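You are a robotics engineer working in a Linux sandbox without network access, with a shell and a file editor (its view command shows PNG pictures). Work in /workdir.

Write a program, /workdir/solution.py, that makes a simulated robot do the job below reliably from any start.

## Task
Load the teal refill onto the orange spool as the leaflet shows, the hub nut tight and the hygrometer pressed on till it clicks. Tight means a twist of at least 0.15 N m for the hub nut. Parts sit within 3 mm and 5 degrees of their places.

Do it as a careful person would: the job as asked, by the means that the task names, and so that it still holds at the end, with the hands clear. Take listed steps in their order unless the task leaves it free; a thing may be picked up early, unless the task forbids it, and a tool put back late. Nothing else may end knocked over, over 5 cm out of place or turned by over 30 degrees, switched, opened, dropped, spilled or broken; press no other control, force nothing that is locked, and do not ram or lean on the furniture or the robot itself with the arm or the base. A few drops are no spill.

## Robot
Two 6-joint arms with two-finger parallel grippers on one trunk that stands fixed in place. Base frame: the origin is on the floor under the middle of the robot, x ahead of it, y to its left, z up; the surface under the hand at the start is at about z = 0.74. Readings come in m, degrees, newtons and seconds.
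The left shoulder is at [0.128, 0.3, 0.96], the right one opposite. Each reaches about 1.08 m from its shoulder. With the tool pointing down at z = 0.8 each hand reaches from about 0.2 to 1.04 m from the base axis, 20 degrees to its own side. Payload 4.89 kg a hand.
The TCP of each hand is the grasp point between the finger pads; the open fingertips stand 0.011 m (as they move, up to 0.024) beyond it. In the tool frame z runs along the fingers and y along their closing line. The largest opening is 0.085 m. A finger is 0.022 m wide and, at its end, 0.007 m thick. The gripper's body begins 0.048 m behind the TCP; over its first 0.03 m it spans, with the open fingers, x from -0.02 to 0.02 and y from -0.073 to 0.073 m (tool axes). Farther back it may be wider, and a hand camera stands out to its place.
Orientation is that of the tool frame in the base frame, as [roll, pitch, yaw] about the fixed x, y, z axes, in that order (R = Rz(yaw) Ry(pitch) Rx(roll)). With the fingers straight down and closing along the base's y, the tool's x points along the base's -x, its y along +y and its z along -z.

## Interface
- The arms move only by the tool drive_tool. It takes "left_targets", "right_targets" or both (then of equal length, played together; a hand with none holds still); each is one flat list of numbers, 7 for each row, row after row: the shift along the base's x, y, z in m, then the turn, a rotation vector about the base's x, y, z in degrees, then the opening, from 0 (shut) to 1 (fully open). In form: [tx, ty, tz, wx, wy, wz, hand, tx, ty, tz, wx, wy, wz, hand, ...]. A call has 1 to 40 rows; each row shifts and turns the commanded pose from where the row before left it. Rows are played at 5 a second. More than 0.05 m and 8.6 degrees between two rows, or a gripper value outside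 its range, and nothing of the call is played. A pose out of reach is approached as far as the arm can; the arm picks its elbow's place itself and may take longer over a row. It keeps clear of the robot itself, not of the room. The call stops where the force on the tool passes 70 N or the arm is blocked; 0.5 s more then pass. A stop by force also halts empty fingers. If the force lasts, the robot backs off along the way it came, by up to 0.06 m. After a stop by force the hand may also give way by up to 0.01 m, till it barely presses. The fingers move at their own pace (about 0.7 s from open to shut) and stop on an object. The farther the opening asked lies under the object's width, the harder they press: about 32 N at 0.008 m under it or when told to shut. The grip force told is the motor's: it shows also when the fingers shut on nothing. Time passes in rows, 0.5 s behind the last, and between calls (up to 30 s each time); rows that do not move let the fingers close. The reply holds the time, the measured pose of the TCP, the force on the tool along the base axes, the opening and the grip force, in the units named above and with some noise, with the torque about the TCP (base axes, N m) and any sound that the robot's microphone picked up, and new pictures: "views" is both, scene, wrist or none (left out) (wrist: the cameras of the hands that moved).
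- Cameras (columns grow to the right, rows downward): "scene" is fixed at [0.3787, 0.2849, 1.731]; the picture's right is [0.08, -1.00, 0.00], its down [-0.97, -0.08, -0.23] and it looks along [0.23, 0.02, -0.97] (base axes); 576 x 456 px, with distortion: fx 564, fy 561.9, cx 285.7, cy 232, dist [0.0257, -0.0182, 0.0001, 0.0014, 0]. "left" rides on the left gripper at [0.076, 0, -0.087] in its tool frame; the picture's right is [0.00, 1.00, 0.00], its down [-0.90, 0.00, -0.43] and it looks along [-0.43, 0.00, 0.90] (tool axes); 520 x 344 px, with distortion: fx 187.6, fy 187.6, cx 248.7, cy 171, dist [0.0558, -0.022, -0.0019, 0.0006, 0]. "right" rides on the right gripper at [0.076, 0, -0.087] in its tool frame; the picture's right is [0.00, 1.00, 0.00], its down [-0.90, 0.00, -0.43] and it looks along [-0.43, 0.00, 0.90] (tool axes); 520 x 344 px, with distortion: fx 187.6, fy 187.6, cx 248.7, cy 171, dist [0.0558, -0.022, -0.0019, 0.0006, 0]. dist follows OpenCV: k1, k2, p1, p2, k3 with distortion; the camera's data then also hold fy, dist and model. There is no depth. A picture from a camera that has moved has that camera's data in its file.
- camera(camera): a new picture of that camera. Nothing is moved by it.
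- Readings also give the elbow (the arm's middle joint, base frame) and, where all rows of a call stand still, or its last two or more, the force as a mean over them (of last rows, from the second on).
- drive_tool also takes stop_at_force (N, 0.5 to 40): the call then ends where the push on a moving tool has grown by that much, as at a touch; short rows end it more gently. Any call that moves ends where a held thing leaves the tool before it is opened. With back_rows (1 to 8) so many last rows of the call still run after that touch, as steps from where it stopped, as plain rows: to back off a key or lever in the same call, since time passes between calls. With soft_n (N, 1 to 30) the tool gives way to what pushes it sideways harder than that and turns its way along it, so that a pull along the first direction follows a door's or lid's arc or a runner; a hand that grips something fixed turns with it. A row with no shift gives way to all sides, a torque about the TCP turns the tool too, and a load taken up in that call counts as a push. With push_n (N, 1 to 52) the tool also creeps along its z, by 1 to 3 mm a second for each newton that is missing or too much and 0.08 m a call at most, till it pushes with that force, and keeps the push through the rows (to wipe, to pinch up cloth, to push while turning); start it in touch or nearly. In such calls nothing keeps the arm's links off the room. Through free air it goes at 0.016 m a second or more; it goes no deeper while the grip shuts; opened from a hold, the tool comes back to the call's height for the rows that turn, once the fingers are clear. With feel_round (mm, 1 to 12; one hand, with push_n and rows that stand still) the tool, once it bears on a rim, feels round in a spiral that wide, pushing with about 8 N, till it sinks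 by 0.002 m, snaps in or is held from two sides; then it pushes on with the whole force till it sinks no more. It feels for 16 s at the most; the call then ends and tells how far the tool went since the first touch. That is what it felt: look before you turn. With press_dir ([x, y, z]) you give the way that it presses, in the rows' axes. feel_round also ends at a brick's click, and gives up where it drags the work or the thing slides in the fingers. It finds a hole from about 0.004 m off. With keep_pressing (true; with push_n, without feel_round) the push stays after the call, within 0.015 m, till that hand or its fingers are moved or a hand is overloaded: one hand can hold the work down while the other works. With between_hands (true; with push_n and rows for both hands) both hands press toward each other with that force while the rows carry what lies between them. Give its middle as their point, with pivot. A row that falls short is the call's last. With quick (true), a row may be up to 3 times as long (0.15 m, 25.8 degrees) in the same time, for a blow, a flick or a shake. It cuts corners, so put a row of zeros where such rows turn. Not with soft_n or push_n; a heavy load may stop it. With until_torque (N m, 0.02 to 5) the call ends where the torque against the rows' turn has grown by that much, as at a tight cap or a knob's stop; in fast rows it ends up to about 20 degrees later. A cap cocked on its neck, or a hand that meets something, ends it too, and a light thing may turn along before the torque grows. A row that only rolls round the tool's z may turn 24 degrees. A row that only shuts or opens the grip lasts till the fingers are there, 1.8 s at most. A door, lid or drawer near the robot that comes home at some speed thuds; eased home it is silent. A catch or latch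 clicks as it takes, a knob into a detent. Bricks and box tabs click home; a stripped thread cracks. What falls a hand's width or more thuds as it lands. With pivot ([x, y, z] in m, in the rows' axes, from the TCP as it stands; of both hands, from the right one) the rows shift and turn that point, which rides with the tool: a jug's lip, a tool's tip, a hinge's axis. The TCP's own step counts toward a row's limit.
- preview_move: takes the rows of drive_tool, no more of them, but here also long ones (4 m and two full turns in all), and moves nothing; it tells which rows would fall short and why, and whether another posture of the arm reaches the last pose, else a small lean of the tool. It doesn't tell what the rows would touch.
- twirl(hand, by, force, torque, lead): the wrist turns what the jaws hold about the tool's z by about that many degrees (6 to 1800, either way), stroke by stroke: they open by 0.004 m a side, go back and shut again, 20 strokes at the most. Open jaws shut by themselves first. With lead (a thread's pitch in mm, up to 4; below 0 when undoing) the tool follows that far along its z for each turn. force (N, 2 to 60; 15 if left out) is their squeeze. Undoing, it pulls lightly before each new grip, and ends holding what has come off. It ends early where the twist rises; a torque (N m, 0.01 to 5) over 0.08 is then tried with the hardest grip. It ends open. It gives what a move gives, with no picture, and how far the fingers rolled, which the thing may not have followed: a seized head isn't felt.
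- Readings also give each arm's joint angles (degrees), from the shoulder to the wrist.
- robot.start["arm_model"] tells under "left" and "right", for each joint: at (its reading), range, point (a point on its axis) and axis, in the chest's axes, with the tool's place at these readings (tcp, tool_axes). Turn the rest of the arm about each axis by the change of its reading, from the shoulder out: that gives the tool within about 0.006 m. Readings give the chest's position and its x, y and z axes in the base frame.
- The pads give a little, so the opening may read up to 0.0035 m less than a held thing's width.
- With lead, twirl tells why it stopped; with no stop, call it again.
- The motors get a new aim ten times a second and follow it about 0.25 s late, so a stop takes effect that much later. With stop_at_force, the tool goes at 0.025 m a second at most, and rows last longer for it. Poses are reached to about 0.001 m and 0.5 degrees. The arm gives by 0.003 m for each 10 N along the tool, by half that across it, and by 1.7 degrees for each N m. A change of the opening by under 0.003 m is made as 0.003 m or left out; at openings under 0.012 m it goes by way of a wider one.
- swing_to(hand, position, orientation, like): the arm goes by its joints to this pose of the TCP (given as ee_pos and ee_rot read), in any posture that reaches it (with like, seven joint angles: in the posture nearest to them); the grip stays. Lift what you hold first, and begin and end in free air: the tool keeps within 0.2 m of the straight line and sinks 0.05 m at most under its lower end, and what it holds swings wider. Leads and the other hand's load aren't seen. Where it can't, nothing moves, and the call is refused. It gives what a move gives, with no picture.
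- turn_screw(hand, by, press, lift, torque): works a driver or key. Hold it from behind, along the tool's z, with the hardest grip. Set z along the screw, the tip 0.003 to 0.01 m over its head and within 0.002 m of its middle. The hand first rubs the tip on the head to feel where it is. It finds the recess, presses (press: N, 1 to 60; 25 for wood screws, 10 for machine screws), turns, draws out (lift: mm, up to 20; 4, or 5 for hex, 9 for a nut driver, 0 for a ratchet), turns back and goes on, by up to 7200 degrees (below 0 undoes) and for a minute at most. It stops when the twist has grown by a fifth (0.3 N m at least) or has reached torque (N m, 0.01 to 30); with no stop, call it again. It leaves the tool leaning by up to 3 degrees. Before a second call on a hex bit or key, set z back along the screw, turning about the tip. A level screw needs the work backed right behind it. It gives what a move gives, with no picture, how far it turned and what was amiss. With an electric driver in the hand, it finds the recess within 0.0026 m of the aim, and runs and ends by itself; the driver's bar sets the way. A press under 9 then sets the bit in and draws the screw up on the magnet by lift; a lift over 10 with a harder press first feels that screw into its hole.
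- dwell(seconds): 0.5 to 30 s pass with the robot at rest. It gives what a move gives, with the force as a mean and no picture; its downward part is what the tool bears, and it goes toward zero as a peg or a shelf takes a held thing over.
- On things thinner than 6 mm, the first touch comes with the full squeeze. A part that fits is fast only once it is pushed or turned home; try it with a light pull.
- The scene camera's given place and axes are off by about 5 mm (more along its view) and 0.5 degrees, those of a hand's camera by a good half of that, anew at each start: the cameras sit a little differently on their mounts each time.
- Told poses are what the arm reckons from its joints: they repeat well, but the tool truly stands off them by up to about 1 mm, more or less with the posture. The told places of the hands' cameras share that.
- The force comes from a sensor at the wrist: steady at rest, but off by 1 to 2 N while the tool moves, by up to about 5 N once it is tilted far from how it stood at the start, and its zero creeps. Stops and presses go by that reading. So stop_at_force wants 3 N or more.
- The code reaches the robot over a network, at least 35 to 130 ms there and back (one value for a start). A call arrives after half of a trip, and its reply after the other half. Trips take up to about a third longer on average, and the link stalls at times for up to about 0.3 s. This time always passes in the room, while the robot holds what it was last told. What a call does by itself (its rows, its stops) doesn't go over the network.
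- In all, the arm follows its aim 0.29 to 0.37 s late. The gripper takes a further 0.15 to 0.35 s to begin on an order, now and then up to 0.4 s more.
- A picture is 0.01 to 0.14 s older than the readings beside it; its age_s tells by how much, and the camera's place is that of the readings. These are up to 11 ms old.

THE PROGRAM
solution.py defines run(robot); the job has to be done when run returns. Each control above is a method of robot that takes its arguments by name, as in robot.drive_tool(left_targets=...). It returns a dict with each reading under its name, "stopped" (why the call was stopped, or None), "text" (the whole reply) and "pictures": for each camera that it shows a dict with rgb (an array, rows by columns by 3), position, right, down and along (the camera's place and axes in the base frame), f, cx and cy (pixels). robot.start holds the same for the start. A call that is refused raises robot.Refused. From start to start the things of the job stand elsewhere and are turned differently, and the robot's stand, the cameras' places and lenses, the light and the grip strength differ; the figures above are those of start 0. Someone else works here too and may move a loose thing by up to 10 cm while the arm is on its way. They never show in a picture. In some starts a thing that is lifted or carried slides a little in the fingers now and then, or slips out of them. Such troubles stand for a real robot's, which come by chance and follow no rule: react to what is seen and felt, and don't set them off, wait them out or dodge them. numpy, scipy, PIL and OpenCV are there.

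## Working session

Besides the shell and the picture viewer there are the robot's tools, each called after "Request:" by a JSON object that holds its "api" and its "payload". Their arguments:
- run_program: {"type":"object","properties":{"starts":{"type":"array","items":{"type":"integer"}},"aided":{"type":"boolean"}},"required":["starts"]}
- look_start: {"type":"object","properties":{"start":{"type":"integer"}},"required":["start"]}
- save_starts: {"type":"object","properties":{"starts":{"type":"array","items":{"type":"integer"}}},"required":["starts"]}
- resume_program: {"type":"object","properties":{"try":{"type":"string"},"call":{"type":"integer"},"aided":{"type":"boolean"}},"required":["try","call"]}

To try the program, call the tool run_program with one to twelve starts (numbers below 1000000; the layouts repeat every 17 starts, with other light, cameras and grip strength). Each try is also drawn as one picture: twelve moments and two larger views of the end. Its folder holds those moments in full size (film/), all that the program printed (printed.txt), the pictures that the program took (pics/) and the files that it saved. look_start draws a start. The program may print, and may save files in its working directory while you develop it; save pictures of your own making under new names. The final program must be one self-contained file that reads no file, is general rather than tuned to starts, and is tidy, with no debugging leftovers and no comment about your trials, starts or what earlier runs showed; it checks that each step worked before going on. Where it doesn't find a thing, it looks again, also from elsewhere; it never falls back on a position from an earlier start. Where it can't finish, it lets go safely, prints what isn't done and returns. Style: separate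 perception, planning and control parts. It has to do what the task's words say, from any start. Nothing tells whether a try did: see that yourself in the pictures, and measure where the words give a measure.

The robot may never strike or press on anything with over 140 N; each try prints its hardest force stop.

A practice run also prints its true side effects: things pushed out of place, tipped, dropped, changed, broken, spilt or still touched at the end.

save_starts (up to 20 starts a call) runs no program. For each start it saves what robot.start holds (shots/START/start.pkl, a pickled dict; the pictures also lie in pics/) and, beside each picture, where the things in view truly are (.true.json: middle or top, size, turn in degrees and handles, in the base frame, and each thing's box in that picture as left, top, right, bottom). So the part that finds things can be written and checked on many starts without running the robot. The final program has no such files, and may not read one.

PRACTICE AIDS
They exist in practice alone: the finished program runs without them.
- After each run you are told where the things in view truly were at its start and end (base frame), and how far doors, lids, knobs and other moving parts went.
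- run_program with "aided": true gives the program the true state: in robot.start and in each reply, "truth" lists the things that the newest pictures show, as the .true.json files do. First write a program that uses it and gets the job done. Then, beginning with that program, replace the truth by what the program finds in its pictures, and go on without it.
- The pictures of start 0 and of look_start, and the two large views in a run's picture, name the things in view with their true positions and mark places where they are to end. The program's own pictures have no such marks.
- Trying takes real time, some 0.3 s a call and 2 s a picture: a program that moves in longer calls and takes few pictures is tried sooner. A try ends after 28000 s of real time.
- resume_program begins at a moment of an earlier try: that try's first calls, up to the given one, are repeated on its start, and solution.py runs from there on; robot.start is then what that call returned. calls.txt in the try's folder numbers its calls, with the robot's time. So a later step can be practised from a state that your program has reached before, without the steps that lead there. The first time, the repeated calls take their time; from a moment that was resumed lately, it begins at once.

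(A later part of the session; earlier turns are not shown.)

```bash
cd /workdir && cat src/d_find.py
```

```text
# =============================================================================
# Perception: finding the board and the parts
# =============================================================================

class Map:
    """A level grid over the work place, onto which views are drawn."""

    def __init__(self, x_range, y_range, step):
        self.step = step
        self.x, self.y = np.meshgrid(np.arange(*x_range, step), np.arange(*y_range, step), indexing="ij")

    def pixels(self, view, height):
        return view.project(np.stack([self.x, self.y, np.full_like(self.x, height)], -1))

    def draw(self, views, material, height):
        """How much the views show a material at this height, and where they show anything."""
        found, seen = np.zeros(self.x.shape), np.zeros(self.x.shape)
        for view in views:
            pixels = self.pixels(view, height)
            shown = view.shows(pixels)
            found += view.material_at(material, pixels) * shown
            seen += shown
        return found / np.maximum(seen, 1), np.minimum(seen, 1)

    def offsets(self, reach):
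        count = int(np.ceil(reach / self.step))
        return np.mgrid[-count:count + 1, -count:count + 1] * self.step

    @staticmethod
    def mean(values, shown, stencil, unseen):
        """Mean of the shown values under a stencil; it tends to unseen where little is shown."""
        stencil = (stencil / stencil.sum()).astype(np.float32)
        total, weight = (cv2.filter2D(a.astype(np.float32), -1, stencil, borderType=cv2.BORDER_CONSTANT)
                         for a in (values * shown, shown))
        return (total + 0.15 * unseen * (1 - weight)) / (weight + 0.15 * (1 - weight))

    def place(self, index, height):
        return np.array([self.x.flat[index], self.y.flat[index], height])

    def peaks(self, score, floor, count):
        top = score >= cv2.dilate(score.astype(np.float32), np.ones((7, 7), np.uint8)) - 1e-6
        indices = np.flatnonzero(top & (score > floor))
        return indices[np.argsort(-score.flat[indices])][:count]


def find_board(views):
    """Pose of the middle of the spool board's top, and how clearly it showed (0 to 1)."""
    grid = Map((0.15, 1.15), (-0.05, 0.90), 0.003)
    height = TABLE_Z + BOARD_THICKNESS
    wood, seen = np.zeros(grid.x.shape), np.zeros(grid.x.shape)
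    for view in views:
        pixels = grid.pixels(view, height)
        rgb = view.colour_at(pixels)
        uncovered = 1 - np.maximum(likeness(ORANGE, rgb), likeness(TEAL, rgb))
        shown = view.shows(pixels) * uncovered * (0.3 if view.tool is None else 1)
        wood += likeness(WOOD, rgb) * shown
        seen += shown
    wood, seen = wood / np.maximum(seen, 1e-6), np.minimum(seen / 0.3, 1)
    dx, dy = grid.offsets(0.26)
    best, clearest = None, 0.0
    for yaw in np.arange(-12.0, 12.1, 1.0):
        cos, sin, _ = heading(yaw)
        beyond = np.maximum(np.abs(dx * cos + dy * sin) - BOARD_SIZE[0] / 2,
                            np.abs(dy * cos - dx * sin) - BOARD_SIZE[1] / 2)
        score = (grid.mean(wood, seen, (beyond < 0) * np.where(beyond > -0.015, 1.0, 0.15), 0.0)
                 - grid.mean(wood, seen, (0 < beyond) & (beyond < 0.015), 0.5))
        if score.max() > clearest:
            best, clearest = upright(grid.place(score.argmax(), height), yaw), float(score.max())
    return best, clearest


RECOGNISED = 0.30
GLIMPSED = 0.20     # enough to reckon with the part being there
SUSPECTED = 0.10    # enough for a closer look
CONVINCING = 0.45   # needed where a part may lie any way up, as more things then resemble it
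SLOTS_MATCH = 0.35  # a weaker match of the pod's slots may be chance
END_ON = 18.0       # seen from within this angle of its axis, the pod hides its slots


def recognised(fit, quality=RECOGNISED):
    return fit is not None and fit.quality > quality


def best_of(fits):
    return max(fits, key=lambda fit: fit.quality, default=None)


def spot(views, part, grid, level, allowed, count, any_way_up=False):
    """Likely poses of a part that rests at this level, the likeliest first."""
    dx, dy = grid.offsets(max(part.radius, part.height / 2) + 0.016)

    def contrast(drawn, inside):
        gap = ndimage.distance_transform_edt(~inside) * grid.step
        around = grid.mean(*drawn, (0.004 < gap) & (gap < 0.013), 0.3)
        return np.maximum(grid.mean(*drawn, inside, 0.0) - 0.6 * around, 0.0)

    radius = np.hypot(dx, dy)
    signs = ((part.tubes[0].material, 0.015, 0.0, 0.016),) if any_way_up else part.signs
    scores = [contrast(grid.draw(views, material, level + height), (inner <= radius) & (radius <= outer))
              for material, height, inner, outer in signs]
    score = np.prod(scores, 0) ** (1 / len(scores)) * allowed
    poses = [upright(grid.place(index, level)) for index in grid.peaks(score, 0.15, count)]
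    if part is POD and not any_way_up:
        slots, white = (grid.draw(views, material, level + 0.02) for material in (SLOTS, WHITE))
        white = white[0] * (1 - slots[0]), white[1]
        bearings, scores = np.arange(0, 360, 15), []
        for cos, sin, _ in heading(bearings):
            along, within = dx * cos + dy * sin + POD.height / 2, np.abs(dy * cos - dx * sin) < 0.012
            band, cap = (within & (tube.low < along) & (along < tube.high) for tube in POD.tubes[2:])
            scores.append(np.sqrt(contrast(slots, band) * contrast(white, cap)) * allowed)
        poses += [POD.lying(grid.place(index, level + POD.radius), bearings[np.argmax(scores, 0).flat[index]])
                  for index in grid.peaks(np.max(scores, 0), 0.15, count)]
    return poses


def agreement(views, part, pose, others):
    """How well the colours inside a part's outline suit it (0 to 1), by its worst material or its bore too."""
    centre, size = part.centre(pose), np.hypot(part.radius, part.height / 2)
    bore = min(tube.inner for tube in part.tubes)
    samples = []
    for view in views:
        sheet = np.mgrid[-1:1:31j, -1:1:31j].reshape(2, -1).T * size
        points = centre + sheet @ turn(swing(Z, centre - view.camera.p))[:, :2].T
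        _, material, owner = cast_rays(view.camera.p, unit(points - view.camera.p), [(part, pose), *others])
        pixels = view.project(points)[None]
        shown = view.shows(pixels)[0]
        seen, through = shown & (owner == 0), shown & (owner < 0) & (np.linalg.norm(sheet, axis=1) < 0.85 * bore)
        if through.any():
            samples.append((AIR, 1 - view.material_at(part.tubes[0].material, pixels[:, through])[0]))
        samples += [(stuff, view.material_at(stuff, pixels[:, seen & (material == stuff)], plausibility)[0])
                    for stuff in set(material[seen]) - {MIRROR}]
    by_material = [np.concatenate([v for s, v in samples if s == stuff]) for stuff in {s for s, _ in samples}]
    means = [values.mean() for values in by_material if len(values) >= 15]
    return float(np.sqrt(np.mean(means) * min(means))) if means else 0.0


def turned_to_pattern(views, part, pose):
    """The pose turned about its axis so that holes, straps or display lie where the views show them."""
    if not part.pattern:
        return pose
    material, radius, height, repeats = part.pattern
    angles = np.arange(360.0)
    ring = pose.apply(radius * np.array([0.92, 1.0, 1.08])[:, None, None] * heading(angles) + Z * height)
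    gaps, seen = np.zeros(360 // repeats), np.full(360 // repeats, 1e-6)
    for view in views:
        pixels = view.project(ring)
        shown = view.shows(pixels)
        gaps += ((1 - view.material_at(material, pixels)) * shown).reshape(-1, len(gaps)).sum(0)
        seen += shown.reshape(-1, len(gaps)).sum(0)
    profile = np.maximum(gaps / seen - np.median(gaps / seen), 0.0) ** 2
    phase = np.angle(profile @ np.exp(1j * np.radians(repeats * angles[:len(gaps)])), deg=True) / repeats
    return pose.turned(pose.axis * phase)


def scored_fit(views, part, belief, others, keep_turn=False):
    """A fit whose quality also counts the colours within the outline."""
    def turned(pose):
        return pose if keep_turn else turned_to_pattern(views, part, pose)

    rough = fit_part(views, part, belief, others, (6, 4), turned(belief.pose))
    fit = fit_part(views, part, belief, others, (3, 2, 1.5), turned(rough.pose))
    evidence = min(1.0, fit.count / 40)
    quality = evidence * fit.quality * agreement(views, part, fit.pose, others) ** 0.7
    return Fit(turned(fit.pose) if part is REFILL else fit.pose, quality, fit.count)


def settled(scene, part, pose, level=None):
    """The pose made level and set at a height; if none is given, on what is likeliest to bear it there."""
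    x, y, _ = centre = part.centre(pose)
    level = scene.levels(part, centre)[0] if level is None else level
    standing = upright([x, y, level], pose.yaw)
    if part not in SMALL_PARTS or pose.tilt < 45:
        return standing
    if pose.tilt > 135:
        return part.flipped(standing)
    return part.lying(np.array([x, y, level + part.radius]), np.degrees(np.arctan2(pose.axis[1], pose.axis[0])))


def tumbled(views, part, pose, others):
    """The likeliest of all the ways in which a fallen part may lie at the place of a level pose."""
    poses = []
    for tilt, count in ((0, 1), (30, 8), (60, 12), (90, 16), (120, 12), (150, 8), (180, 1)):
        for way in heading(np.arange(count) * 360 / count):
            start = upright(part.centre(pose) - Z * part.height / 2).turned(tilt * way, part.centre(pose))
            start = start.shifted(Z * (part.lowest(pose) - part.lowest(start)))
            poses.append(fit_part(views, part, loose(start), others, (8, 5, 3)))
    return [fit.pose for fit in sorted(poses, key=lambda fit: -fit.quality * min(1.0, fit.count / 40))[:6]]


def examine(views, part, guess, scene, thorough=True):
    """The best fit near a guess: resting level if that suits the pictures, else aslant."""
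    def best_fit(beliefs):
        fits = [scored_fit(views, part, belief, scene.bodies(part)) for belief in beliefs]
        return best_of([replace(fit, quality=fit.quality * scene.credibility(part, fit.pose)) for fit in fits])

    def level_fit(pose):
        return best_fit(resting(settled(scene, part, pose, level)) for level in scene.levels(part, part.centre(pose)))

    best, fallen = level_fit(guess), part in scene.fallen
    if not thorough or (part is POD and not fallen and guess.tilt < 45 and recognised(best)):
        return best
    starts = [best.pose if best.quality > RECOGNISED else guess, guess]
    if best.quality < 0.6 and fallen:
        starts += tumbled(views, part, best.pose, scene.bodies(part))
    elif best.quality < 0.6:
        centre = part.centre(guess)
        slant = np.degrees(np.arcsin(min(0.45, 0.012 / part.radius)))
        starts += [guess.turned(slant * way, centre) for way in heading(np.arange(0, 360, 60))]
    aslant = best_fit(map(loose, starts))
    if fallen:  # top and foot may look alike: hold to the guess unless the pictures deny it
        both = aslant, best_fit([loose(part.flipped(aslant.pose))])
        kept, other = sorted(both, key=lambda fit: angle_between(fit.pose.axis, guess.axis))
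        aslant = other if part is not NUT and other.quality > kept.quality + 0.1 else kept
        best = best_of([best, level_fit(aslant.pose)])
    sunk = TABLE_Z - part.lowest(aslant.pose) > 0.005
    differs = (angle_between(aslant.pose.axis, best.pose.axis) > 2.5
               or abs(part.centre(aslant.pose)[2] - part.centre(best.pose)[2]) > 0.004)
    return aslant if differs and not sunk and aslant.quality > best.quality + 0.05 else best


def find_part(views, part, scene, near=None):
    """The best fit of a part on or around the board, or within 0.16 m of near; None if there is none."""
    middle, reach = (scene.board.p, 0.42) if near is None else (near, 0.24)
    grid = Map(middle[0] + np.array([-reach, reach]), middle[1] + np.array([-reach, reach]), 0.003)
    points = np.stack([grid.x, grid.y, np.full_like(grid.x, TABLE_Z)], -1)
    allowed = ((scene.behind_board(points) < 0.06) & (scene.beyond_board(points) < 0.17) & (grid.y < scene.wall + 0.02)
               & (np.hypot(grid.x - middle[0], grid.y - middle[1]) < reach - (0.0 if near is None else 0.08)))
    if part is LOWER and UPPER in scene.poses:
        allowed &= np.linalg.norm(points - scene.poses[UPPER].p, axis=-1) > UPPER.radius
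    guesses = spot(views, part, grid, scene.board.p[2], allowed, 3)
    ranked = sorted(guesses, key=lambda guess: -examine(views, part, guess, scene, thorough=False).quality)[:2]
    if scene.is_next(part):
        on_spool = np.linalg.norm(points - scene.poses[LOWER].p, axis=-1) < UPPER.radius
        ranked += [scene.seat(part), *spot(views, part, grid, scene.poses[LOWER].p[2] + NUT.seat, on_spool, 1)]
    if part in scene.fallen:
        ranked += spot(views, part, grid, scene.board.p[2], allowed, 3, any_way_up=True)
    fits = [examine(views, part, guess, scene) for guess in ranked]
    trace_fits(part, fits)  #DEV
    return best_of(fits)


def still_there(view, part, pose, others):
    """Whether a view agrees with a pose, or shows too little of the part to deny it."""
    fit = fit_part([view], part, Belief(pose, (0.001,) * 3, (0.5, 0.5, 1.0)), others, (2, 1.5))
    colours = max(agreement([view], part, fit.pose, others), 0.3)
    return fit.count < 30 or fit.quality * colours ** 0.7 > 0.5 * RECOGNISED


def calibrate(views, pose, scene):
    """The camera's mounting error and the lower half's fit, from views of it all around."""
    error, others = np.zeros(6), scene.bodies(LOWER)
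    for view in views:
        view.correct(error)
    fit = fit_part(views, LOWER, loose(pose), others, (9, 7, 5, 4, 3, 2, 1.5), mount_error=error)
    if fit.pose.tilt < 2.0:
        fit = fit_part(views, LOWER, resting(settled(scene, LOWER, fit.pose)), others, (3, 2, 1.5, 1.5),
                       start=fit.pose, mount_error=error)
    return error, fit


def slot_match(view, feet, axes):
    """How well the pod's pattern of slots suits a view (0 to 1), for many poses at once."""
    angles, heights = (a.ravel() for a in np.meshgrid(np.arange(-60, 61, 7.5), np.arange(0.002, POD.height, 0.002)))
    side = unit(np.cross(axes, view.camera.p - feet))
    frames = np.stack([np.cross(side, axes), side, axes], 1)
    pixels = view.project(feet[:, None] + (SLOT_RADIUS * heading(angles) + np.outer(heights, Z)) @ frames)
    rgb, shown = view.colour_at(pixels), view.shows(pixels)
    warmth = np.log((rgb[..., 0] + 8) / (rgb[..., 2] + 8))
    warmth = (warmth - (warmth * shown).sum(1, keepdims=True) / (shown.sum(1, keepdims=True) + 1e-6)) * shown
    rows = ramp(-np.abs(heights[:, None] - SLOT_ROWS).min(1), -0.0069, -0.0039)
    basis = np.c_[rows[:, None] * (heading(SLOT_COUNT * angles) + Z), np.ones_like(rows)]
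    normal = np.tensordot(shown, basis[:, :, None] * basis[:, None], 1) + 1e-3 * np.eye(4)
    moments = warmth @ basis
    weights = np.linalg.solve(normal, moments[..., None])[..., 0]
    explained = (weights * moments).sum(1) / ((warmth ** 2).sum(1) + 1.0)
    return explained * (weights[:, 2] > 0) * ramp(shown.mean(1), 0.3, 0.6)


def slid_pod(view, pose, pads):
    """The pod's best pose by its slots, among slides (in mm) and swings between the pads."""
    closing = view.tool.R[:, 1]
    ways = 0.001 * np.array([pose.axis, np.cross(closing, pose.axis)])

    def feet_and_axes(changes):
        swings = Rotation.from_rotvec(np.outer(changes[:, 2], closing), degrees=True)
        return pads + swings.apply(pose.p - pads + changes[:, :2] @ ways), swings.apply(pose.axis)

    changes = np.mgrid[-15:16:3, -9:10:3, -33:34:3].reshape(3, -1).T
    scores = slot_match(view, *feet_and_axes(changes))
    for step, kept in ((1.2, 6), (0.6, 3), (0.3, 1)):
        nearby = step * np.mgrid[-2:3, -2:3, -2:3].reshape(3, -1).T
        changes = (changes[np.argsort(-scores)[:kept], None] + nearby).reshape(-1, 3)
        scores = slot_match(view, *feet_and_axes(changes))
    best = changes[scores.argmax()]
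    return Fit(pose.shifted(best[:2] @ ways).turned(best[2] * closing, pads), float(scores.max()), len(changes))


def fit_held(view, part, grip, others):
    """The fit of a held part: as expected if that suits the picture, else slid and swung in the fingers."""
    def fit(pose, shift, tilt):
        return scored_fit([view], part, Belief(pose, shift, tilt, axes), others, keep_turn=True)

    axes = view.tool.R
    pads = view.tool.apply(Z * (fingertip_reach(part.grip_width) - 0.005))
    firm = fit(view.tool @ grip, (0.002, 0.0004, 0.0002), (0.3, 0.3, 0.3))
    if part is POD and angle_between(firm.pose.axis, view.camera.p - part.centre(firm.pose)) > END_ON:
        firm.quality = float(slot_match(view, firm.pose.p[None], firm.pose.axis[None])[0])
        slid = slid_pod(view, firm.pose, pads)
        if slid.quality < SLOTS_MATCH:
            trace_fits(part, [firm, slid])  #DEV
            return firm
    else:
        starts = [firm.pose]
        if firm.quality < 0.55:
            swings = [angle * axes[:, 1] for angle in (-15, 0, 15)]
            swings += [angle * axes[:, 0] for angle in (-15, 15) if part.grip_radius]
            starts += [firm.pose.turned(vector, pads).shifted(-Z * slide) for vector in swings for slide in (0, 0.007)]
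        spreads = ((0.008,) * 3, (12.0, 15.0, 15.0)) if part.grip_radius else ((0.008, 0.001, 0.008), (2.0, 15.0, 2.0))
        slid = best_of(fit(start, *spreads) for start in starts)
    trace_fits(part, [firm, slid])  #DEV
    differs = (angle_between(slid.pose.axis, firm.pose.axis) > 1.5
               or np.linalg.norm(part.centre(slid.pose) - part.centre(firm.pose)) > 0.0015)
    return slid if differs and slid.quality > 1.25 * firm.quality else firm


def fit_seated(views, part, scene):
    """The fit of a part that is thought to be on or just over its seat."""
    tilt = 3.0 if part.radius > 0.04 else 0.3
    belief = Belief(scene.poses[part], (0.003, 0.003, 0.004), (tilt, tilt, 3.0))
    return scored_fit(views, part, belief, scene.bodies(part))


def follow_spool(views, scene):
    """Bring the spool and what is mounted on it to where the views show it. Returns whether they do."""
    whole, pose = scene.spool
    fit = scored_fit(views, whole, resting(pose), scene.bodies(whole))
    if not recognised(fit) or not still_there(views[-1], whole, fit.pose, scene.bodies(whole)):
        views = views[-1:]
        fit = find_part(views, whole, scene, near=pose.p)
    trace_fits(whole, [fit])  #DEV
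    if not recognised(fit):
        return False
    scene.move_spool(settled(scene, whole, fit.pose))
    for part in scene.mounted:
        pose = scene.poses[part]
        rise = fit.pose.p[2] - scene.poses[LOWER].p[2]
        belief = Belief(pose.shifted(Z * rise), (0.001, 0.001, 0.0001), (0.01, 0.01, 1.0))
        single = fit_part(views, part, belief, scene.bodies(part), (4, 2.5, 1.5))
        if single.count >= 30 and single.quality > RECOGNISED:
            scene.poses[part] = upright([*single.pose.p[:2], pose.p[2]], single.pose.yaw)
    return True
```

```bash
cd /workdir && cat tr.sh; ./tr.sh 034_start1036 'mount the upper\|locate upper\|locate  *up' 100 | cut -c1-170; ls runs/034_start1036 runs/034_start1036/film
```

```text
#!/bin/bash
# tr.sh run from-pattern [lines]: condensed trace
sed -n "/$2/,\$p" runs/$1/trace.txt | grep -v '^    ' | sed 's/true tilt/tt/; s/ spool half//; s/desiccant //; s/filament //; s/firm\/slid/fs/' | cut -c1-165 | head -${3:-40}
[17] locate upper q0.58 n416 c[0.7271 0.4831 0.7596] tilt 0.0 yaw 18
grasp [0.7245 0.4766 0.7826] y68 l25 o0.078 c0.37
[20] locate upper q0.00 n584 c[0.6844 0.4437 0.7595] tilt 0.0 yaw 7
[20] near upper q0.73 n279 c[0.709  0.467  0.7596] tilt 0.0 yaw 7
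[22] locate upper q0.67 n478 c[0.7088 0.4667 0.7597] tilt 0.0 yaw 7
grasp [0.7104 0.4613 0.7825] y-73 l20 o0.078 c0.32
[24] held upper q0.77 n360 c[0.5665 0.3595 0.869 ] tilt 0.3 yaw 89 vs exp [1.  1.2 0.2] 0.4 fs 0.77/0.79
[24] spool lower q0.60 n188 c[0.5875 0.2432 0.7845] tilt 0.0 yaw 18
release [0.5919 0.243  0.8214] y10 l20 o0.074 c0.00
[25] held upper q0.78 n369 c[0.5865 0.2426 0.8385] tilt 0.4 yaw 90 vs exp [-0.1  0.   0.3] 0.2 fs 0.78/0.79
[25] spool lower q0.60 n188 c[0.5876 0.2432 0.7845] tilt 0.0 yaw 18
release [0.592 0.243 0.821] y10 l20 o0.074 c0.00
lower 0.7 
[27] seated upper q0.75 n682 c[0.5876 0.2424 0.7987] tilt 0.3 yaw 90 vs exp [-0.4 -0.3  0.2] 0.3
[29] locate hub nut q0.75 n277 c[0.7245 0.3486 0.7549] tilt 0.0 yaw 0
grasp [0.7245 0.3486 0.7712] y0 l0 o0.079 c0.00
[31] held hub nut q0.67 n175 c[0.5536 0.2063 0.8632] tilt 0.6 yaw 137 vs exp [-1.3 -0.3  0.1] 0.3 fs 0.67/0.70
[31] spool lower q0.68 n277 c[0.5871 0.2423 0.7845] tilt 0.0 yaw 18
release [0.5883 0.2427 0.8317] y138 l0 o0.075 c0.00
[32] held hub nut q0.53 n168 c[0.5864 0.242  0.8336] tilt 0.1 yaw 138 vs exp [-0.3  0.1 -0. ] 0.1 fs 0.53/0.56
[32] spool lower q0.60 n532 c[0.5871 0.2424 0.7845] tilt 0.0 yaw 18
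release [0.5886 0.2426 0.8317] y138 l1 o0.075 c0.00
lower 8.9 
stroke -273 False T-0.01 z 6.0 6.2 
stroke -270 False T0.03 z 3.8 3.8 
stroke -271 False T0.04 z 1.2 1.2 
stroke -95 True T0.12 z -0.0 0.3 
stroke -4 True T0.40 z 0.1 0.2 
[34] seated hub nut q0.50 n235 c[0.5904 0.2422 0.8136] tilt 0.0 yaw -3 vs exp [ 1.3 -0.4 -1.3] 0.0
[36] locate pod q0.47 n243 c[0.7052 0.1672 0.791 ] tilt 0.0 yaw 0
grasp [0.7052 0.1672 0.836 ] y0 l0 o0.054 c0.00
[39] locate pod q0.01 n95 c[0.6313 0.188  0.7643] tilt 90.0 yaw -89
[39] near pod q0.86 n101 c[0.7091 0.0934 0.7657] tilt 92.7 yaw -86
[41] locate pod q0.87 n261 c[0.7058 0.0958 0.7682] tilt 91.3 yaw -89
[43] locate pod q0.81 n513 c[0.7059 0.0956 0.7683] tilt 92.2 yaw -89
grasp 
grasp [0.7058 0.109  0.7839] y-89 l2 o0.054 c0.10
release [0.5658 0.3947 0.7793] y-20 l0 o0.050 c0.21
[46] locate pod q0.86 n269 c[0.5817 0.3884 0.7643] tilt 90.0 yaw -20
[48] locate pod q0.85 n525 c[0.5818 0.3884 0.7642] tilt 90.0 yaw -20
grasp [0.6249 0.3729 0.7784] y-20 l45 o0.054 c0.59
[50] held pod q0.74 n125 c[0.594  0.2935 0.9001] tilt 5.3 yaw -1 vs exp [ 3.6  0.4 -0.4] 5.4 fs 0.48/0.74
[50] spool lower q0.55 n305 c[0.5908 0.2418 0.7845] tilt 0.0 yaw 14
release [0.5768 0.242  0.8421] y-1 l39 o0.050 c0.00
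[51] held pod q0.63 n144 c[0.5914 0.2423 0.8717] tilt 0.3 yaw -0 vs exp [1.  0.1 0.9] 0.1 fs 0.63/0.77
[51] spool lower q0.62 n642 c[0.5909 0.2417 0.7845] tilt 0.0 yaw 14
release [0.576  0.2417 0.8412] y-0 l39 o0.050 c0.00
lower 66.7 
lower 4.5 
[53] seated pod q0.39 n64 c[0.5872 0.2448 0.7955] tilt 0.0 yaw -1 vs exp [-1.3 -0.1  0.5] 0.0
[55] locate hygrometer q0.81 n189 c[0.7568 0.2762 0.7569] tilt 0.0 yaw 51
grasp [0.7568 0.2762 0.7746] y1 l0 o0.063 c0.00
[57] held hygrometer q0.64 n122 c[0.5919 0.2954 0.8824] tilt 0.2 yaw 44 vs exp [ 0.1  1.  -0.1] 0.1 fs 0.64/0.76
[57] spool lower q0.48 n317 c[0.5887 0.2444 0.7845] tilt 0.0 yaw 14
release [0.5868 0.2445 0.8575] y-7 l0 o0.059 c0.00
[58] held hygrometer q0.57 n106 c[0.5857 0.2453 0.8522] tilt 0.2 yaw 44 vs exp [ 0.1  0.1 -0. ] 0.1 fs 0.57/0.70
[58] spool lower q0.55 n640 c[0.5885 0.245  0.7845] tilt 0.0 yaw 14
release [0.5865 0.2445 0.8575] y-7 l0 o0.059 c0.00
lower 2.0 
[60] seated hygrometer q0.76 n127 c[0.5858 0.2457 0.8387] tilt 0.0 yaw 46 vs exp [ 0.8 -0.3 -0.1] 0.0
runs/034_start1036:
calls.txt
film
film.png
pics
printed.txt
solution.py
trace.txt
view001.pkl
view002.pkl
view003.pkl
view004.pkl
view005.pkl
view006.pkl
view007.pkl
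view008.pkl
view009.pkl
view010.pkl
view011.pkl
view012.pkl
view013.pkl
view014.pkl
view015.pkl
view016.pkl
view017.pkl
view018.pkl
view019.pkl
view020.pkl
view021.pkl
view022.pkl
view023.pkl
view024.pkl
view025.pkl
view026.pkl
view027.pkl
view028.pkl
view029.pkl
view030.pkl
view031.pkl
view032.pkl
view033.pkl
view034.pkl
view035.pkl
view036.pkl
view037.pkl
view038.pkl
view039.pkl
view040.pkl
view041.pkl
view042.pkl
view043.pkl
view044.pkl
view045.pkl
view046.pkl
view047.pkl
view048.pkl
view049.pkl
view050.pkl
view051.pkl
view052.pkl
view053.pkl
view054.pkl
view055.pkl
view056.pkl
view057.pkl
view058.pkl
view059.pkl
view060.pkl

runs/034_start1036/film:
00_0s.png
01_28s.png
02_65s.png
03_88s.png
04_117s.png
05_144s.png
06_178s.png
07_215s.png
08_274s.png
09_349s.png
10_429s.png
11_519s.png
```

```bash
cd /workdir && cat runs/034_start1036/printed.txt; grep -n "" runs/034_start1036/trace.txt | sed -n '/\[34\]/,/\[50\]/p' | cut -c1-220; cat t18.py; cat vis.py | head -60
```

```text
mount the upper spool half: stopped in row 9 (left hand): the held thing left the tool; the commanded pose is now the measured one
mount the desiccant pod: stopped in row 6 (left hand): the held thing left the tool; the commanded pose is now the measured one
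mount the desiccant pod: stopped in row 23 (left hand): the held thing left the tool; the commanded pose is now the measured one
The spool is loaded.
130:[34] seated hub nut q0.50 n235 c[0.5904 0.2422 0.8136] tilt 0.0 yaw -3 vs exp [ 1.3 -0.4 -1.3] 0.0
131:    304.4 l [0.6776, 0.1793, 0.9112] y-25 l0.2 F [-0.2, -0.2, -0.3] T 0.02 w 0.0851 0.0 
132:    307.5 l [0.6786, 0.1549, 0.9114] y25 l0.2 F [0.1, -0.1, -0.3] T 0.02 w 0.0851 0.0 
133:[36] locate desiccant pod q0.47 n243 c[0.7052 0.1672 0.791 ] tilt 0.0 yaw 0
134:grasp [0.7052 0.1672 0.836 ] y0 l0 o0.054 c0.00
135:    311.2 l [0.7054, 0.1674, 0.8808] y-0 l0.2 F [-0.7, -0.8, -0.3] T 0.03 w 0.054 0.1 
136:    314.6 l [0.7056, 0.1672, 0.8371] y0 l0.2 F [0.2, -0.5, -0.1] T 0.03 w 0.054 0.0 {'stop_at_force': 4.0}
137:    316.3 l [0.7056, 0.1672, 0.8371] y0 l0.2 F [0.2, -0.6, -0.1] T 0.02 w 0.0303 26.7 
138:    318.6 l [0.7055, 0.1673, 0.8567] y0 l0.2 F [0.0, -0.3, -1.0] T 0.01 w 0.03 26.4 
139:    320.7 l [0.6762, 0.1994, 0.9423] y-0 l0.2 F [0.0, -0.7, -0.3] T 0.01 w 0.0 20.6  stopped in row 6 (left hand): the held thing left the tool; the commanded pose is now the measured one
140:    322.3 l [0.6761, 0.1996, 0.9419] y-0 l0.2 F [-0.1, -0.4, -0.3] T 0.01 w 0.0059 0.1 
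141:    323.3 l [0.6759, 0.1996, 0.9438] y-0 l0.2 F [0.2, -0.7, -0.3] T -0.01 w 0.0059 0.0 {'stop_at_force': 15.0}
142:    326.4 l [0.6496, 0.2117, 0.9113] y-25 l0.2 F [-0.5, -0.6, -0.1] T 0.02 w 0.0851 0.1 
143:    329.5 l [0.6485, 0.1869, 0.9113] y25 l0.2 F [-0.4, 0.0, -0.3] T 0.02 w 0.0851 0.0 
144:[39] locate desiccant pod q0.01 n95 c[0.6313 0.188  0.7643] tilt 90.0 yaw -89
145:[39] near desiccant pod q0.86 n101 c[0.7091 0.0934 0.7657] tilt 92.7 yaw -86
146:    349.4 l [0.7357, 0.1056, 0.8859] y25 l0.2 F [-0.1, -0.4, -0.6] T 0.0 w 0.0851 0.1 
147:    352.5 l [0.7368, 0.0812, 0.8853] y-25 l0.1 F [-0.4, -0.3, -0.7] T 0.01 w 0.0851 0.1 
148:[41] locate desiccant pod q0.87 n261 c[0.7058 0.0958 0.7682] tilt 91.3 yaw -89
149:    359.4 l [0.7082, 0.0662, 0.8891] y-85 l0.4 F [-0.1, -0.7, -0.7] T 0.0 w 0.0851 0.1 
150:    365.5 l [0.7078, 0.1258, 0.889] y85 l0.1 F [-0.3, -0.9, -0.6] T 0.02 w 0.0851 0.1 
151:[43] locate desiccant pod q0.81 n513 c[0.7059 0.0956 0.7683] tilt 92.2 yaw -89
152:grasp 
153:grasp [0.7058 0.109  0.7839] y-89 l2 o0.054 c0.10
154:    380.2 l [0.7054, 0.1071, 0.8286] y-89 l2.1 F [0.4, -0.3, 0.0] T 0.03 w 0.0544 0.0 
155:    383.6 l [0.7054, 0.1089, 0.7839] y-89 l2.1 F [-0.4, -0.8, -0.4] T 0.04 w 0.0544 0.1 {'stop_at_force': 4.0}
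156:    385.3 l [0.7054, 0.109, 0.7839] y-89 l2.2 F [0.2, -0.6, -0.7] T 0.03 w 0.03 26.4 
157:    387.5 l [0.7044, 0.1179, 0.8041] y-89 l2.2 F [0.1, -0.3, -1.4] T 0.0 w 0.03 26.5 
158:release [0.5658 0.3947 0.7793] y-20 l0 o0.050 c0.21
159:    398.6 l [0.5646, 0.3943, 0.8051] y-20 l0.2 F [-0.1, -0.7, -0.2] T 0.03 w 0.0 21.8  stopped in row 23 (left hand): the held thing left the tool; the commanded pose is now the measured one
160:    400.1 l [0.5645, 0.3943, 0.8051] y-20 l0.2 F [0.1, -0.7, -0.3] T 0.03 w 0.0059 0.0 
161:    405.7 l [0.5643, 0.394, 0.9015] y-20 l0.2 F [-0.1, -0.5, -0.9] T -0.01 w 0.0059 0.0 {'stop_at_force': 15.0}
162:    408.7 l [0.6052, 0.3772, 0.8839] y-25 l0.2 F [-0.1, -0.4, -0.2] T 0.03 w 0.0851 0.1 
163:    411.8 l [0.5973, 0.3845, 0.8843] y25 l0.2 F [0.0, -0.5, -0.9] T 0.01 w 0.0851 0.1 
164:[46] locate desiccant pod q0.86 n269 c[0.5817 0.3884 0.7643] tilt 90.0 yaw -20
165:    415.7 l [0.5773, 0.3815, 0.8849] y85 l0.3 F [-0.3, -0.7, -0.7] T 0.03 w 0.0851 0.0 
166:    421.8 l [0.5833, 0.3595, 0.8846] y-85 l0.2 F [-0.3, 0.1, -0.4] T 0.02 w 0.0851 0.0 
167:[48] locate desiccant pod q0.85 n525 c[0.5818 0.3884 0.7642] tilt 90.0 yaw -20
168:grasp [0.6249 0.3729 0.7784] y-20 l45 o0.054 c0.59
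169:    428.6 l [0.6546, 0.3624, 0.81] y-20 l45.1 F [0.5, -1.0, -1.3] T -0.06 w 0.0544 0.1 
170:    431.9 l [0.6243, 0.3733, 0.7789] y-20 l45.1 F [1.0, -1.5, -1.6] T -0.09 w 0.0544 0.0 {'stop_at_force': 4.0}
171:    434.4 l [0.6244, 0.3734, 0.779] y-20 l45.1 F [0.9, -1.2, -1.3] T -0.09 w 0.03 26.5 
172:    436.6 l [0.6246, 0.3733, 0.7991] y-20 l45.1 F [0.5, -0.9, -2.4] T -0.09 w 0.03 26.2 
173:    442.0 l [0.576, 0.2935, 0.946] y-1 l44.8 F [-1.0, 0.1, -1.5] T -0.03 w 0.03 26.7 
174:[50] held desiccant pod q0.74 n125 c[0.594  0.2935 0.9001] tilt 5.3 yaw -1 vs exp [ 3.6  0.4 -0.4] 5.4 firm/slid 0.48/0.74
import pickle,sys,numpy as np
from PIL import Image
ims=[]
for n in sys.argv[2:]:
    d=pickle.load(open(f'runs/{sys.argv[1]}/view{int(n):03d}.pkl','rb'))
    ims.append(np.asarray(d['picture']['rgb'])[...,:3])
rows=[np.hstack(ims[i:i+2]+[np.zeros_like(ims[0])]*(2-len(ims[i:i+2]))) for i in range(0,len(ims),2)]
Image.fromarray(np.vstack(rows).astype(np.uint8)).save('v/x.png')
from lib import *
from dev import *
def load(run,n): return pickle.load(open(f'runs/{run}/{n}.pkl','rb'))
def tpose(part,t):
    return upright([t['centre'][0],t['centre'][1],t['centre'][2]-part.height/2],t['yaw'])
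def tr(r): return {t['name']:t for t in r['truth']}
def draw(view,part,pose,others=(),size=420,cover=True):
    e=visible_edges(view,part,pose,others); px=view.project(e.points)
    c=view.project(part.centre(pose)); rad=max(part.radius,part.height/2)*1.45/view.pixel_size(part.centre(pose))
    k=size/(2*rad); M=np.array([[-k,0,size/2+k*c[0]],[0,-k,size/2+k*c[1]]])
    im=np.clip(view.rgb/255,0,1)**0.7*255
    if cover: im[...,2]+=view.covered*40
    im=cv2.warpAffine(np.clip(im,0,255).astype(np.uint8),M,(size,size),flags=cv2.INTER_CUBIC)
    if len(px):
        off,st=measure_edges(view,e,2)
        for p,o,s in zip(px,off,st):
            q=M@np.append(p,1); cv2.circle(im,(int(round(q[0])),int(round(q[1]))),1,(0,255,0) if abs(o)<0.7 and s>0.5 else (255,0,0),-1)
    return im
import glob
def survey(i):
    o=pickle.load(open(glob.glob(f'runs/01[12]_start{i}/survey.pkl')[0],'rb')); T={}
    for r in o: T.update(tr(r))
    return [View(r['pictures']['left'],None,0.085) for r in o[:4]],[View(r['pictures']['scene']) for r in o[4:]],T
def u8(v): return np.clip(v.rgb,0,255).astype(np.uint8)
def job_view(run,n):
    d=pickle.load(open(f'runs/{run}/view{int(n):03d}.pkl','rb')); byname={p.name:p for p in PARTS}
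    v=View(d['picture'],d['error'],d['width']); sc=None
    if d['board']:
        sc=Scene(Pose(*d['board'])); sc.poses={byname[k]:Pose(*q) for k,q in d['poses'].items()}; sc.mounted=[byname[k] for k in d['mounted']]
    load=d['load'] and Load(byname[d['load'][0]],Pose(*d['load'][1]))
    return v,sc,load,{t['name']:t for t in d['truth'] or []}
```

View /workdir/runs/034_start1036/film.png

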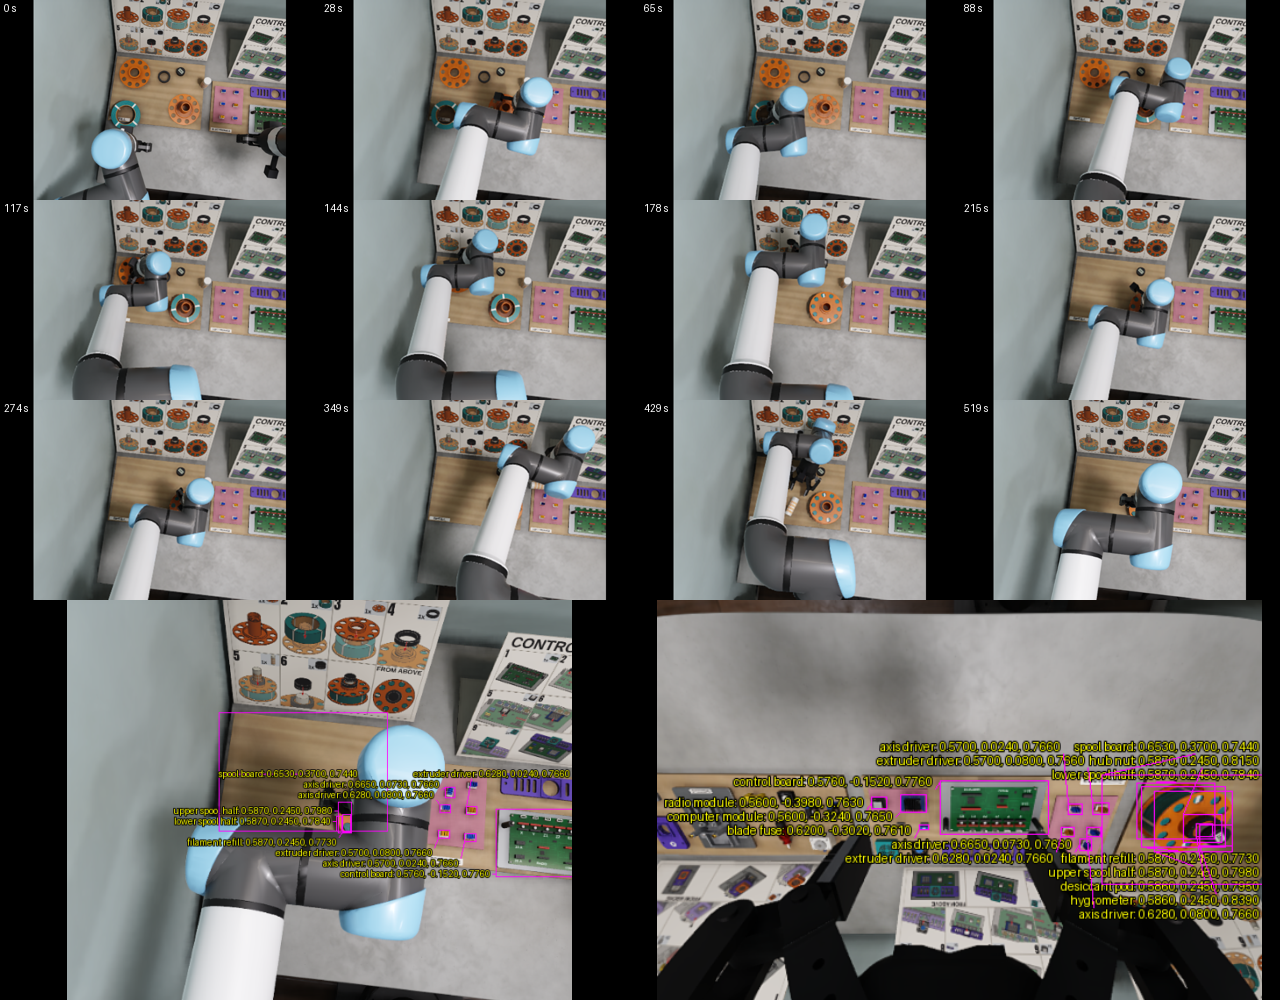

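```bash
cd /workdir && python3 t18.py 034_start1036 36 37 39 41 43 44
```

```text
(no output)
```

View /workdir/v/x.png

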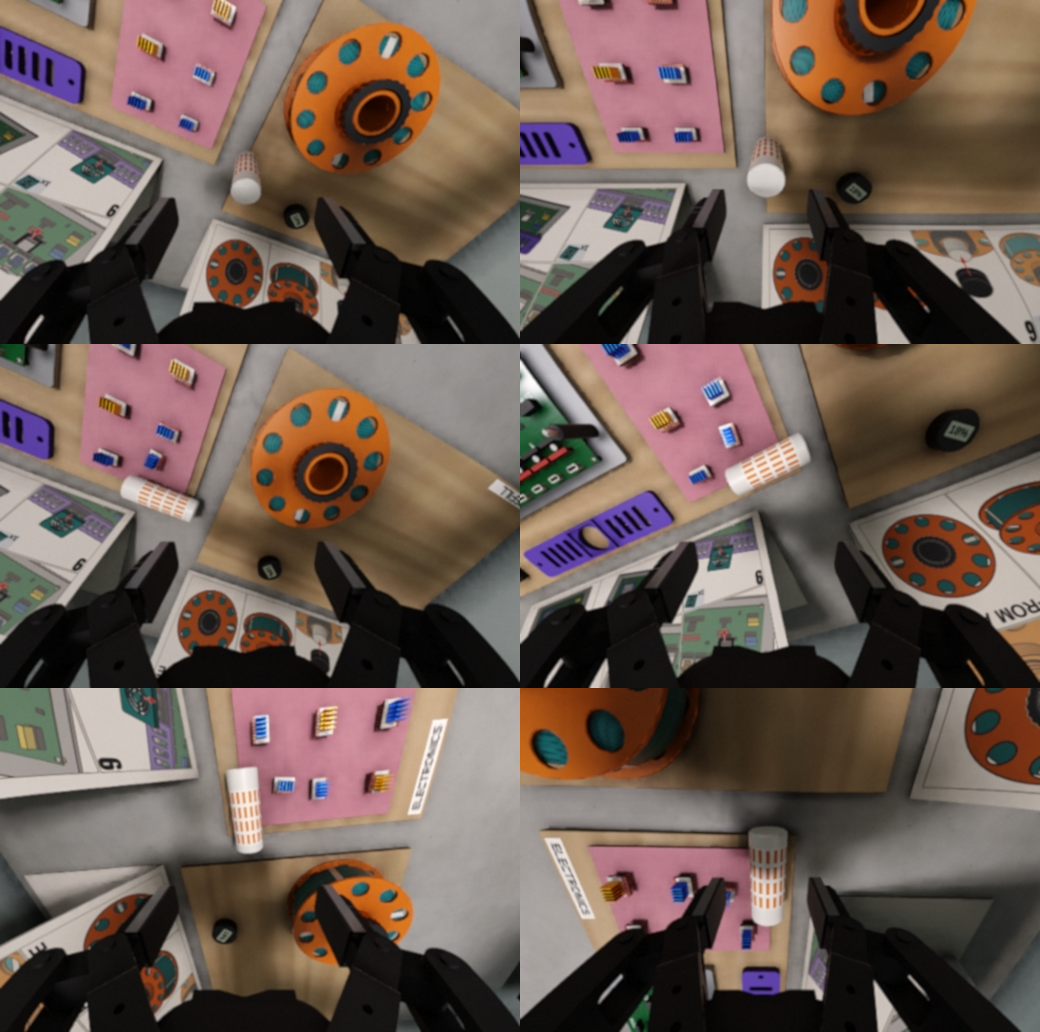

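```bash
cd /workdir && cat runs/034_start1004/printed.txt | cut -c1-150; ./tr.sh 034_start1004 'calibrate' 90 | cut -c1-150
```

```text
mount the upper spool half: the fingers did not get round the upper spool half
mount the hub nut: what was lifted is too heavy for the hub nut
mount the hub nut: what was lifted is too heavy for the hub nut
mount the hub nut: what was lifted is too heavy for the hub nut
mount the hub nut: what was lifted is too heavy for the hub nut
mount the hub nut: stopped in row 7 (left hand): the held thing left the tool; the commanded pose is now the measured one
mount the hub nut: the hub nut is not in sight
mount the hub nut: the hub nut is not in sight
mount the hub nut: the hub nut is not in sight
mount the hub nut: the hub nut is not in sight
mount the hub nut: the hub nut is not in sight
mount the hub nut: the hub nut is not in sight
mount the hub nut: the hub nut is not in sight
mount the hub nut: the hub nut is not in sight
could not mount the hub nut
Not done: hub nut, desiccant pod, hygrometer
[8] calibrate [ 2.1  -1.64 -2.51 -0.49  0.47  0.21] lower q0.71 n1144 c[0.4822 0.2366 0.7845] tilt 0.0 yaw 17
[8] note refill q0.54 n491 c[0.4232 0.4189 0.769 ] tilt 0.0 yaw -13
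[8] note hub nut q0.71 n332 c[0.6215 0.3383 0.755 ] tilt 0.0 yaw -0
[8] note hygrometer q0.68 n229 c[0.6291 0.1746 0.7568] tilt 0.0 yaw 75
[8] note pod q0.37 n288 c[0.6823 0.2654 0.791 ] tilt 0.0 yaw -0
[10] locate refill q0.52 n673 c[0.4233 0.4183 0.7687] tilt 0.0 yaw -13
grasp [0.4296 0.3677 0.797 ] y7 l0 o0.047 c0.01
[12] held refill q0.62 n310 c[0.4804 0.3425 0.8782] tilt 0.6 yaw -19 vs exp [ 0.  -1.2  0.3] 0.8 fs 0.62/0.65
[12] spool lower q0.54 n235 c[0.4822 0.2369 0.7845] tilt 0.0 yaw 17
release [0.483  0.1876 0.8022] y1 l1 o0.027 c0.03
[13] held refill q0.62 n300 c[0.4826 0.2365 0.848 ] tilt 0.4 yaw -19 vs exp [ 0.  -0.2  0.3] 0.2 fs 0.62/0.62
[13] spool lower q0.59 n323 c[0.4817 0.2364 0.7845] tilt 0.0 yaw 17
release [0.4827 0.1873 0.8021] y2 l1 o0.027 c0.03
lower 1.4 
[15] seated refill q0.51 n649 c[0.4823 0.2383 0.772 ] tilt 0.4 yaw -19 vs exp [ 0.1 -0.7 -0.7] 0.4
[17] locate upper q0.56 n453 c[0.6259 0.4719 0.7597] tilt 0.0 yaw 17
grasp [0.6221 0.466  0.7827] y57 l25 o0.078 c0.36
[20] locate upper q0.04 n439 c[0.6239 0.471  0.7595] tilt 0.0 yaw 41
[20] near upper q0.73 n354 c[0.5632 0.4459 0.7598] tilt 0.0 yaw 5
[22] locate upper q0.63 n583 c[0.5639 0.4458 0.7598] tilt 0.0 yaw 5
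grasp [0.5627 0.4417 0.7822] y75 l15 o0.078 c0.25
[24] held upper q0.83 n352 c[0.4527 0.3484 0.8686] tilt 0.4 yaw -54 vs exp [-0.1 -1.6 -0.4] 0.5 fs 0.83/0.84
[24] spool lower q0.45 n250 c[0.4818 0.2396 0.7845] tilt 0.0 yaw 17
release [0.4771 0.2402 0.8208] y15 l15 o0.074 c0.00
[25] held upper q0.84 n348 c[0.4817 0.2392 0.8386] tilt 0.5 yaw -55 vs exp [-0.  -0.  -0.1] 0.2 fs 0.84/0.84
[25] spool lower q0.41 n357 c[0.4817 0.2385 0.7845] tilt 0.0 yaw 17
release [0.4772 0.2391 0.8209] y15 l15 o0.074 c0.00
lower 0.5 
[27] seated upper q0.70 n648 c[0.4824 0.2394 0.7982] tilt 0.6 yaw -55 vs exp [-0.2  0.2 -0.3] 0.6
[29] locate hub nut q0.70 n271 c[0.621  0.3375 0.7548] tilt 0.0 yaw 0
grasp [0.621  0.3375 0.7712] y0 l0 o0.079 c0.00
[31] held hub nut q0.67 n158 c[0.4493 0.2041 0.8625] tilt 0.2 yaw 137 vs exp [ 0.6  1.  -0. ] 0.0 fs 0.67/0.73
[31] spool lower q0.63 n268 c[0.4831 0.2393 0.7845] tilt 0.0 yaw 17
release [0.4826 0.2382 0.8321] y137 l0 o0.075 c0.00
[32] held hub nut q0.50 n156 c[0.4828 0.239  0.8341] tilt 0.1 yaw 137 vs exp [ 0.1  0.4 -0. ] 0.1 fs 0.50/0.55
[32] spool lower q0.63 n519 c[0.483  0.2395 0.7845] tilt 0.0 yaw 17
release [0.4824 0.2381 0.8321] y137 l0 o0.075 c0.00
lower 8.6 
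stroke -272 False T0.02 z 5.8 6.0 
stroke -270 False T0.03 z 3.6 3.6 
stroke -270 False T0.05 z 0.9 0.9 
stroke -105 True T0.12 z -0.2 0.0 
stroke -9 False T0.36 z 0.1 0.1 
[34] seated hub nut q0.49 n209 c[0.4855 0.2373 0.8119] tilt 0.1 yaw -16 vs exp [ 0.8  0.2 -3. ] 0.1
[36] locate hub nut q0.51 n194 c[0.4849 0.2375 0.8122] tilt 19.7 yaw -11
[38] locate hub nut q0.48 n433 c[0.4849 0.2375 0.8132] tilt 7.9 yaw -17
grasp [0.487  0.2366 0.8295] y3 l8 o0.079 c0.03
[43] note hub nut q0.36 n233 c[0.4853 0.2367 0.8141] tilt 4.7 yaw -0
[45] locate hub nut q0.49 n204 c[0.4858 0.2367 0.8127] tilt 19.3 yaw -2
[47] locate hub nut q0.48 n427 c[0.4855 0.237  0.8129] tilt 18.2 yaw -5
grasp [0.4805 0.2361 0.8285] y-25 l18 o0.079 c0.10
[52] note hub nut q0.31 n242 c[0.4845 0.2358 0.8149] tilt 0.0 yaw 0
[54] locate hub nut q0.50 n201 c[0.4853 0.2362 0.8123] tilt 20.7 yaw 6
[56] locate hub nut q0.46 n451 c[0.4853 0.2363 0.8133] tilt 8.5 yaw 10
grasp [0.4877 0.2367 0.8295] y30 l8 o0.079 c0.06
[61] note hub nut q0.34 n161 c[0.4856 0.2342 0.8125] tilt 27.9 yaw -5
[63] locate hub nut q0.53 n182 c[0.486  0.2344 0.8122] tilt 22.9 yaw -8
[65] locate hub nut q0.48 n409 c[0.486  0.2347 0.8132] tilt 8.4 yaw -8
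grasp [0.4881 0.2358 0.8294] y-48 l8 o0.079 c0.08
[70] note hub nut q0.25 n259 c[0.4956 0.2463 0.8192] tilt 10.1 yaw 0
[72] locate hub nut q0.49 n154 c[0.4972 0.2474 0.811 ] tilt 19.5 yaw -7
[74] locate hub nut q0.46 n340 c[0.4967 0.2474 0.8123] tilt 17.6 yaw -5
grasp [0.492  0.2456 0.8279] y55 l18 o0.079 c0.13
[77] locate hub nut q0.18 n169 c[0.5081 0.2432 0.8122] tilt 24.7 yaw 74
[77] near hub nut q0.53 n42 c[0.5487 0.2876 0.7664] tilt 80.8 yaw -91
[79] locate hub nut q0.17 n130 c[0.5411 0.2855 0.7766] tilt 90.0 yaw 52
[79] near hub nut q0.44 n76 c[0.6014 0.1517 0.7752] tilt 58.2 yaw 1
[83] note hub nut q0.36 n157 c[0.358  0.5713 0.7644] tilt 46.0 yaw 1
[85] locate hub nut q0.26 n68 c[0.3314 0.5727 0.7619] tilt 47.3 yaw -0
[85] near hub nut q0.39 n40 c[0.433  0.561  0.7676] tilt 51.8 yaw -1
[89] note hub nut q0.39 n61 c[0.2514 0.2711 0.7694] tilt 55.1 yaw 1
[91] locate hub nut q0.17 n172 c[0.2257 0.2607 0.7676] tilt 90.0 yaw -178
[91] near hub nut q0.61 n93 c[0.2254 0.2894 0.7727] tilt 83.8 yaw -14
[93] locate hub nut q0.37 n175 c[0.222  0.2879 0.7712] tilt 76.9 yaw -12
[95] locate hub nut q0.13 n349 c[0.23   0.2817 0.7676] tilt 90.0 yaw -1
[95] near hub nut q0.41 n90 c[0.2272 0.3322 0.775 ] tilt 84.4 yaw 3
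[99] note hub nut q0.41 n99 c[0.4365 0.5543 0.7802] tilt 56.9 yaw 0
[101] locate hub nut q0.36 n133 c[0.4485 0.5584 0.7771] tilt 61.5 yaw 1
[103] locate hub nut q0.29 n203 c[0.4483 0.5587 0.7766] tilt 61.6 yaw 1
[103] near hub nut q0.50 n64 c[0.4531 0.5393 0.7843] tilt 44.5 yaw 97
[105] locate hub nut q0.39 n107 c[0.4649 0.5545 0.7738] tilt 50.5 yaw 94
[107] locate hub nut q0.38 n166 c[0.4693 0.5567 0.7707] tilt 49.9 yaw -32
[107] near hub nut q0.66 n70 c[0.4188 0.4982 0.7811] tilt 81.8 yaw -1
[109] locate hub nut q0.37 n161 c[0.4105 0.4978 0.7674] tilt 101.4 yaw 175
[111] locate hub nut q0.29 n323 c[0.4143 0.4991 0.7766] tilt 90.0 yaw 178
[111] near hub nut q0.42 n61 c[0.4485 0.5357 0.7864] tilt 44.4 yaw 1
[115] note hub nut q0.30 n126 c[0.4608 0.554  0.7806] tilt 57.6 yaw 1
[117] locate hub nut q0.38 n114 c[0.4693 0.5588 0.7746] tilt 59.9 yaw 100
[119] locate hub nut q0.32 n186 c[0.4741 0.5583 0.7756] tilt 60.3 yaw -5
[119] near hub nut q0.61 n65 c[0.4185 0.4984 0.7822] tilt 79.6 yaw 180
```

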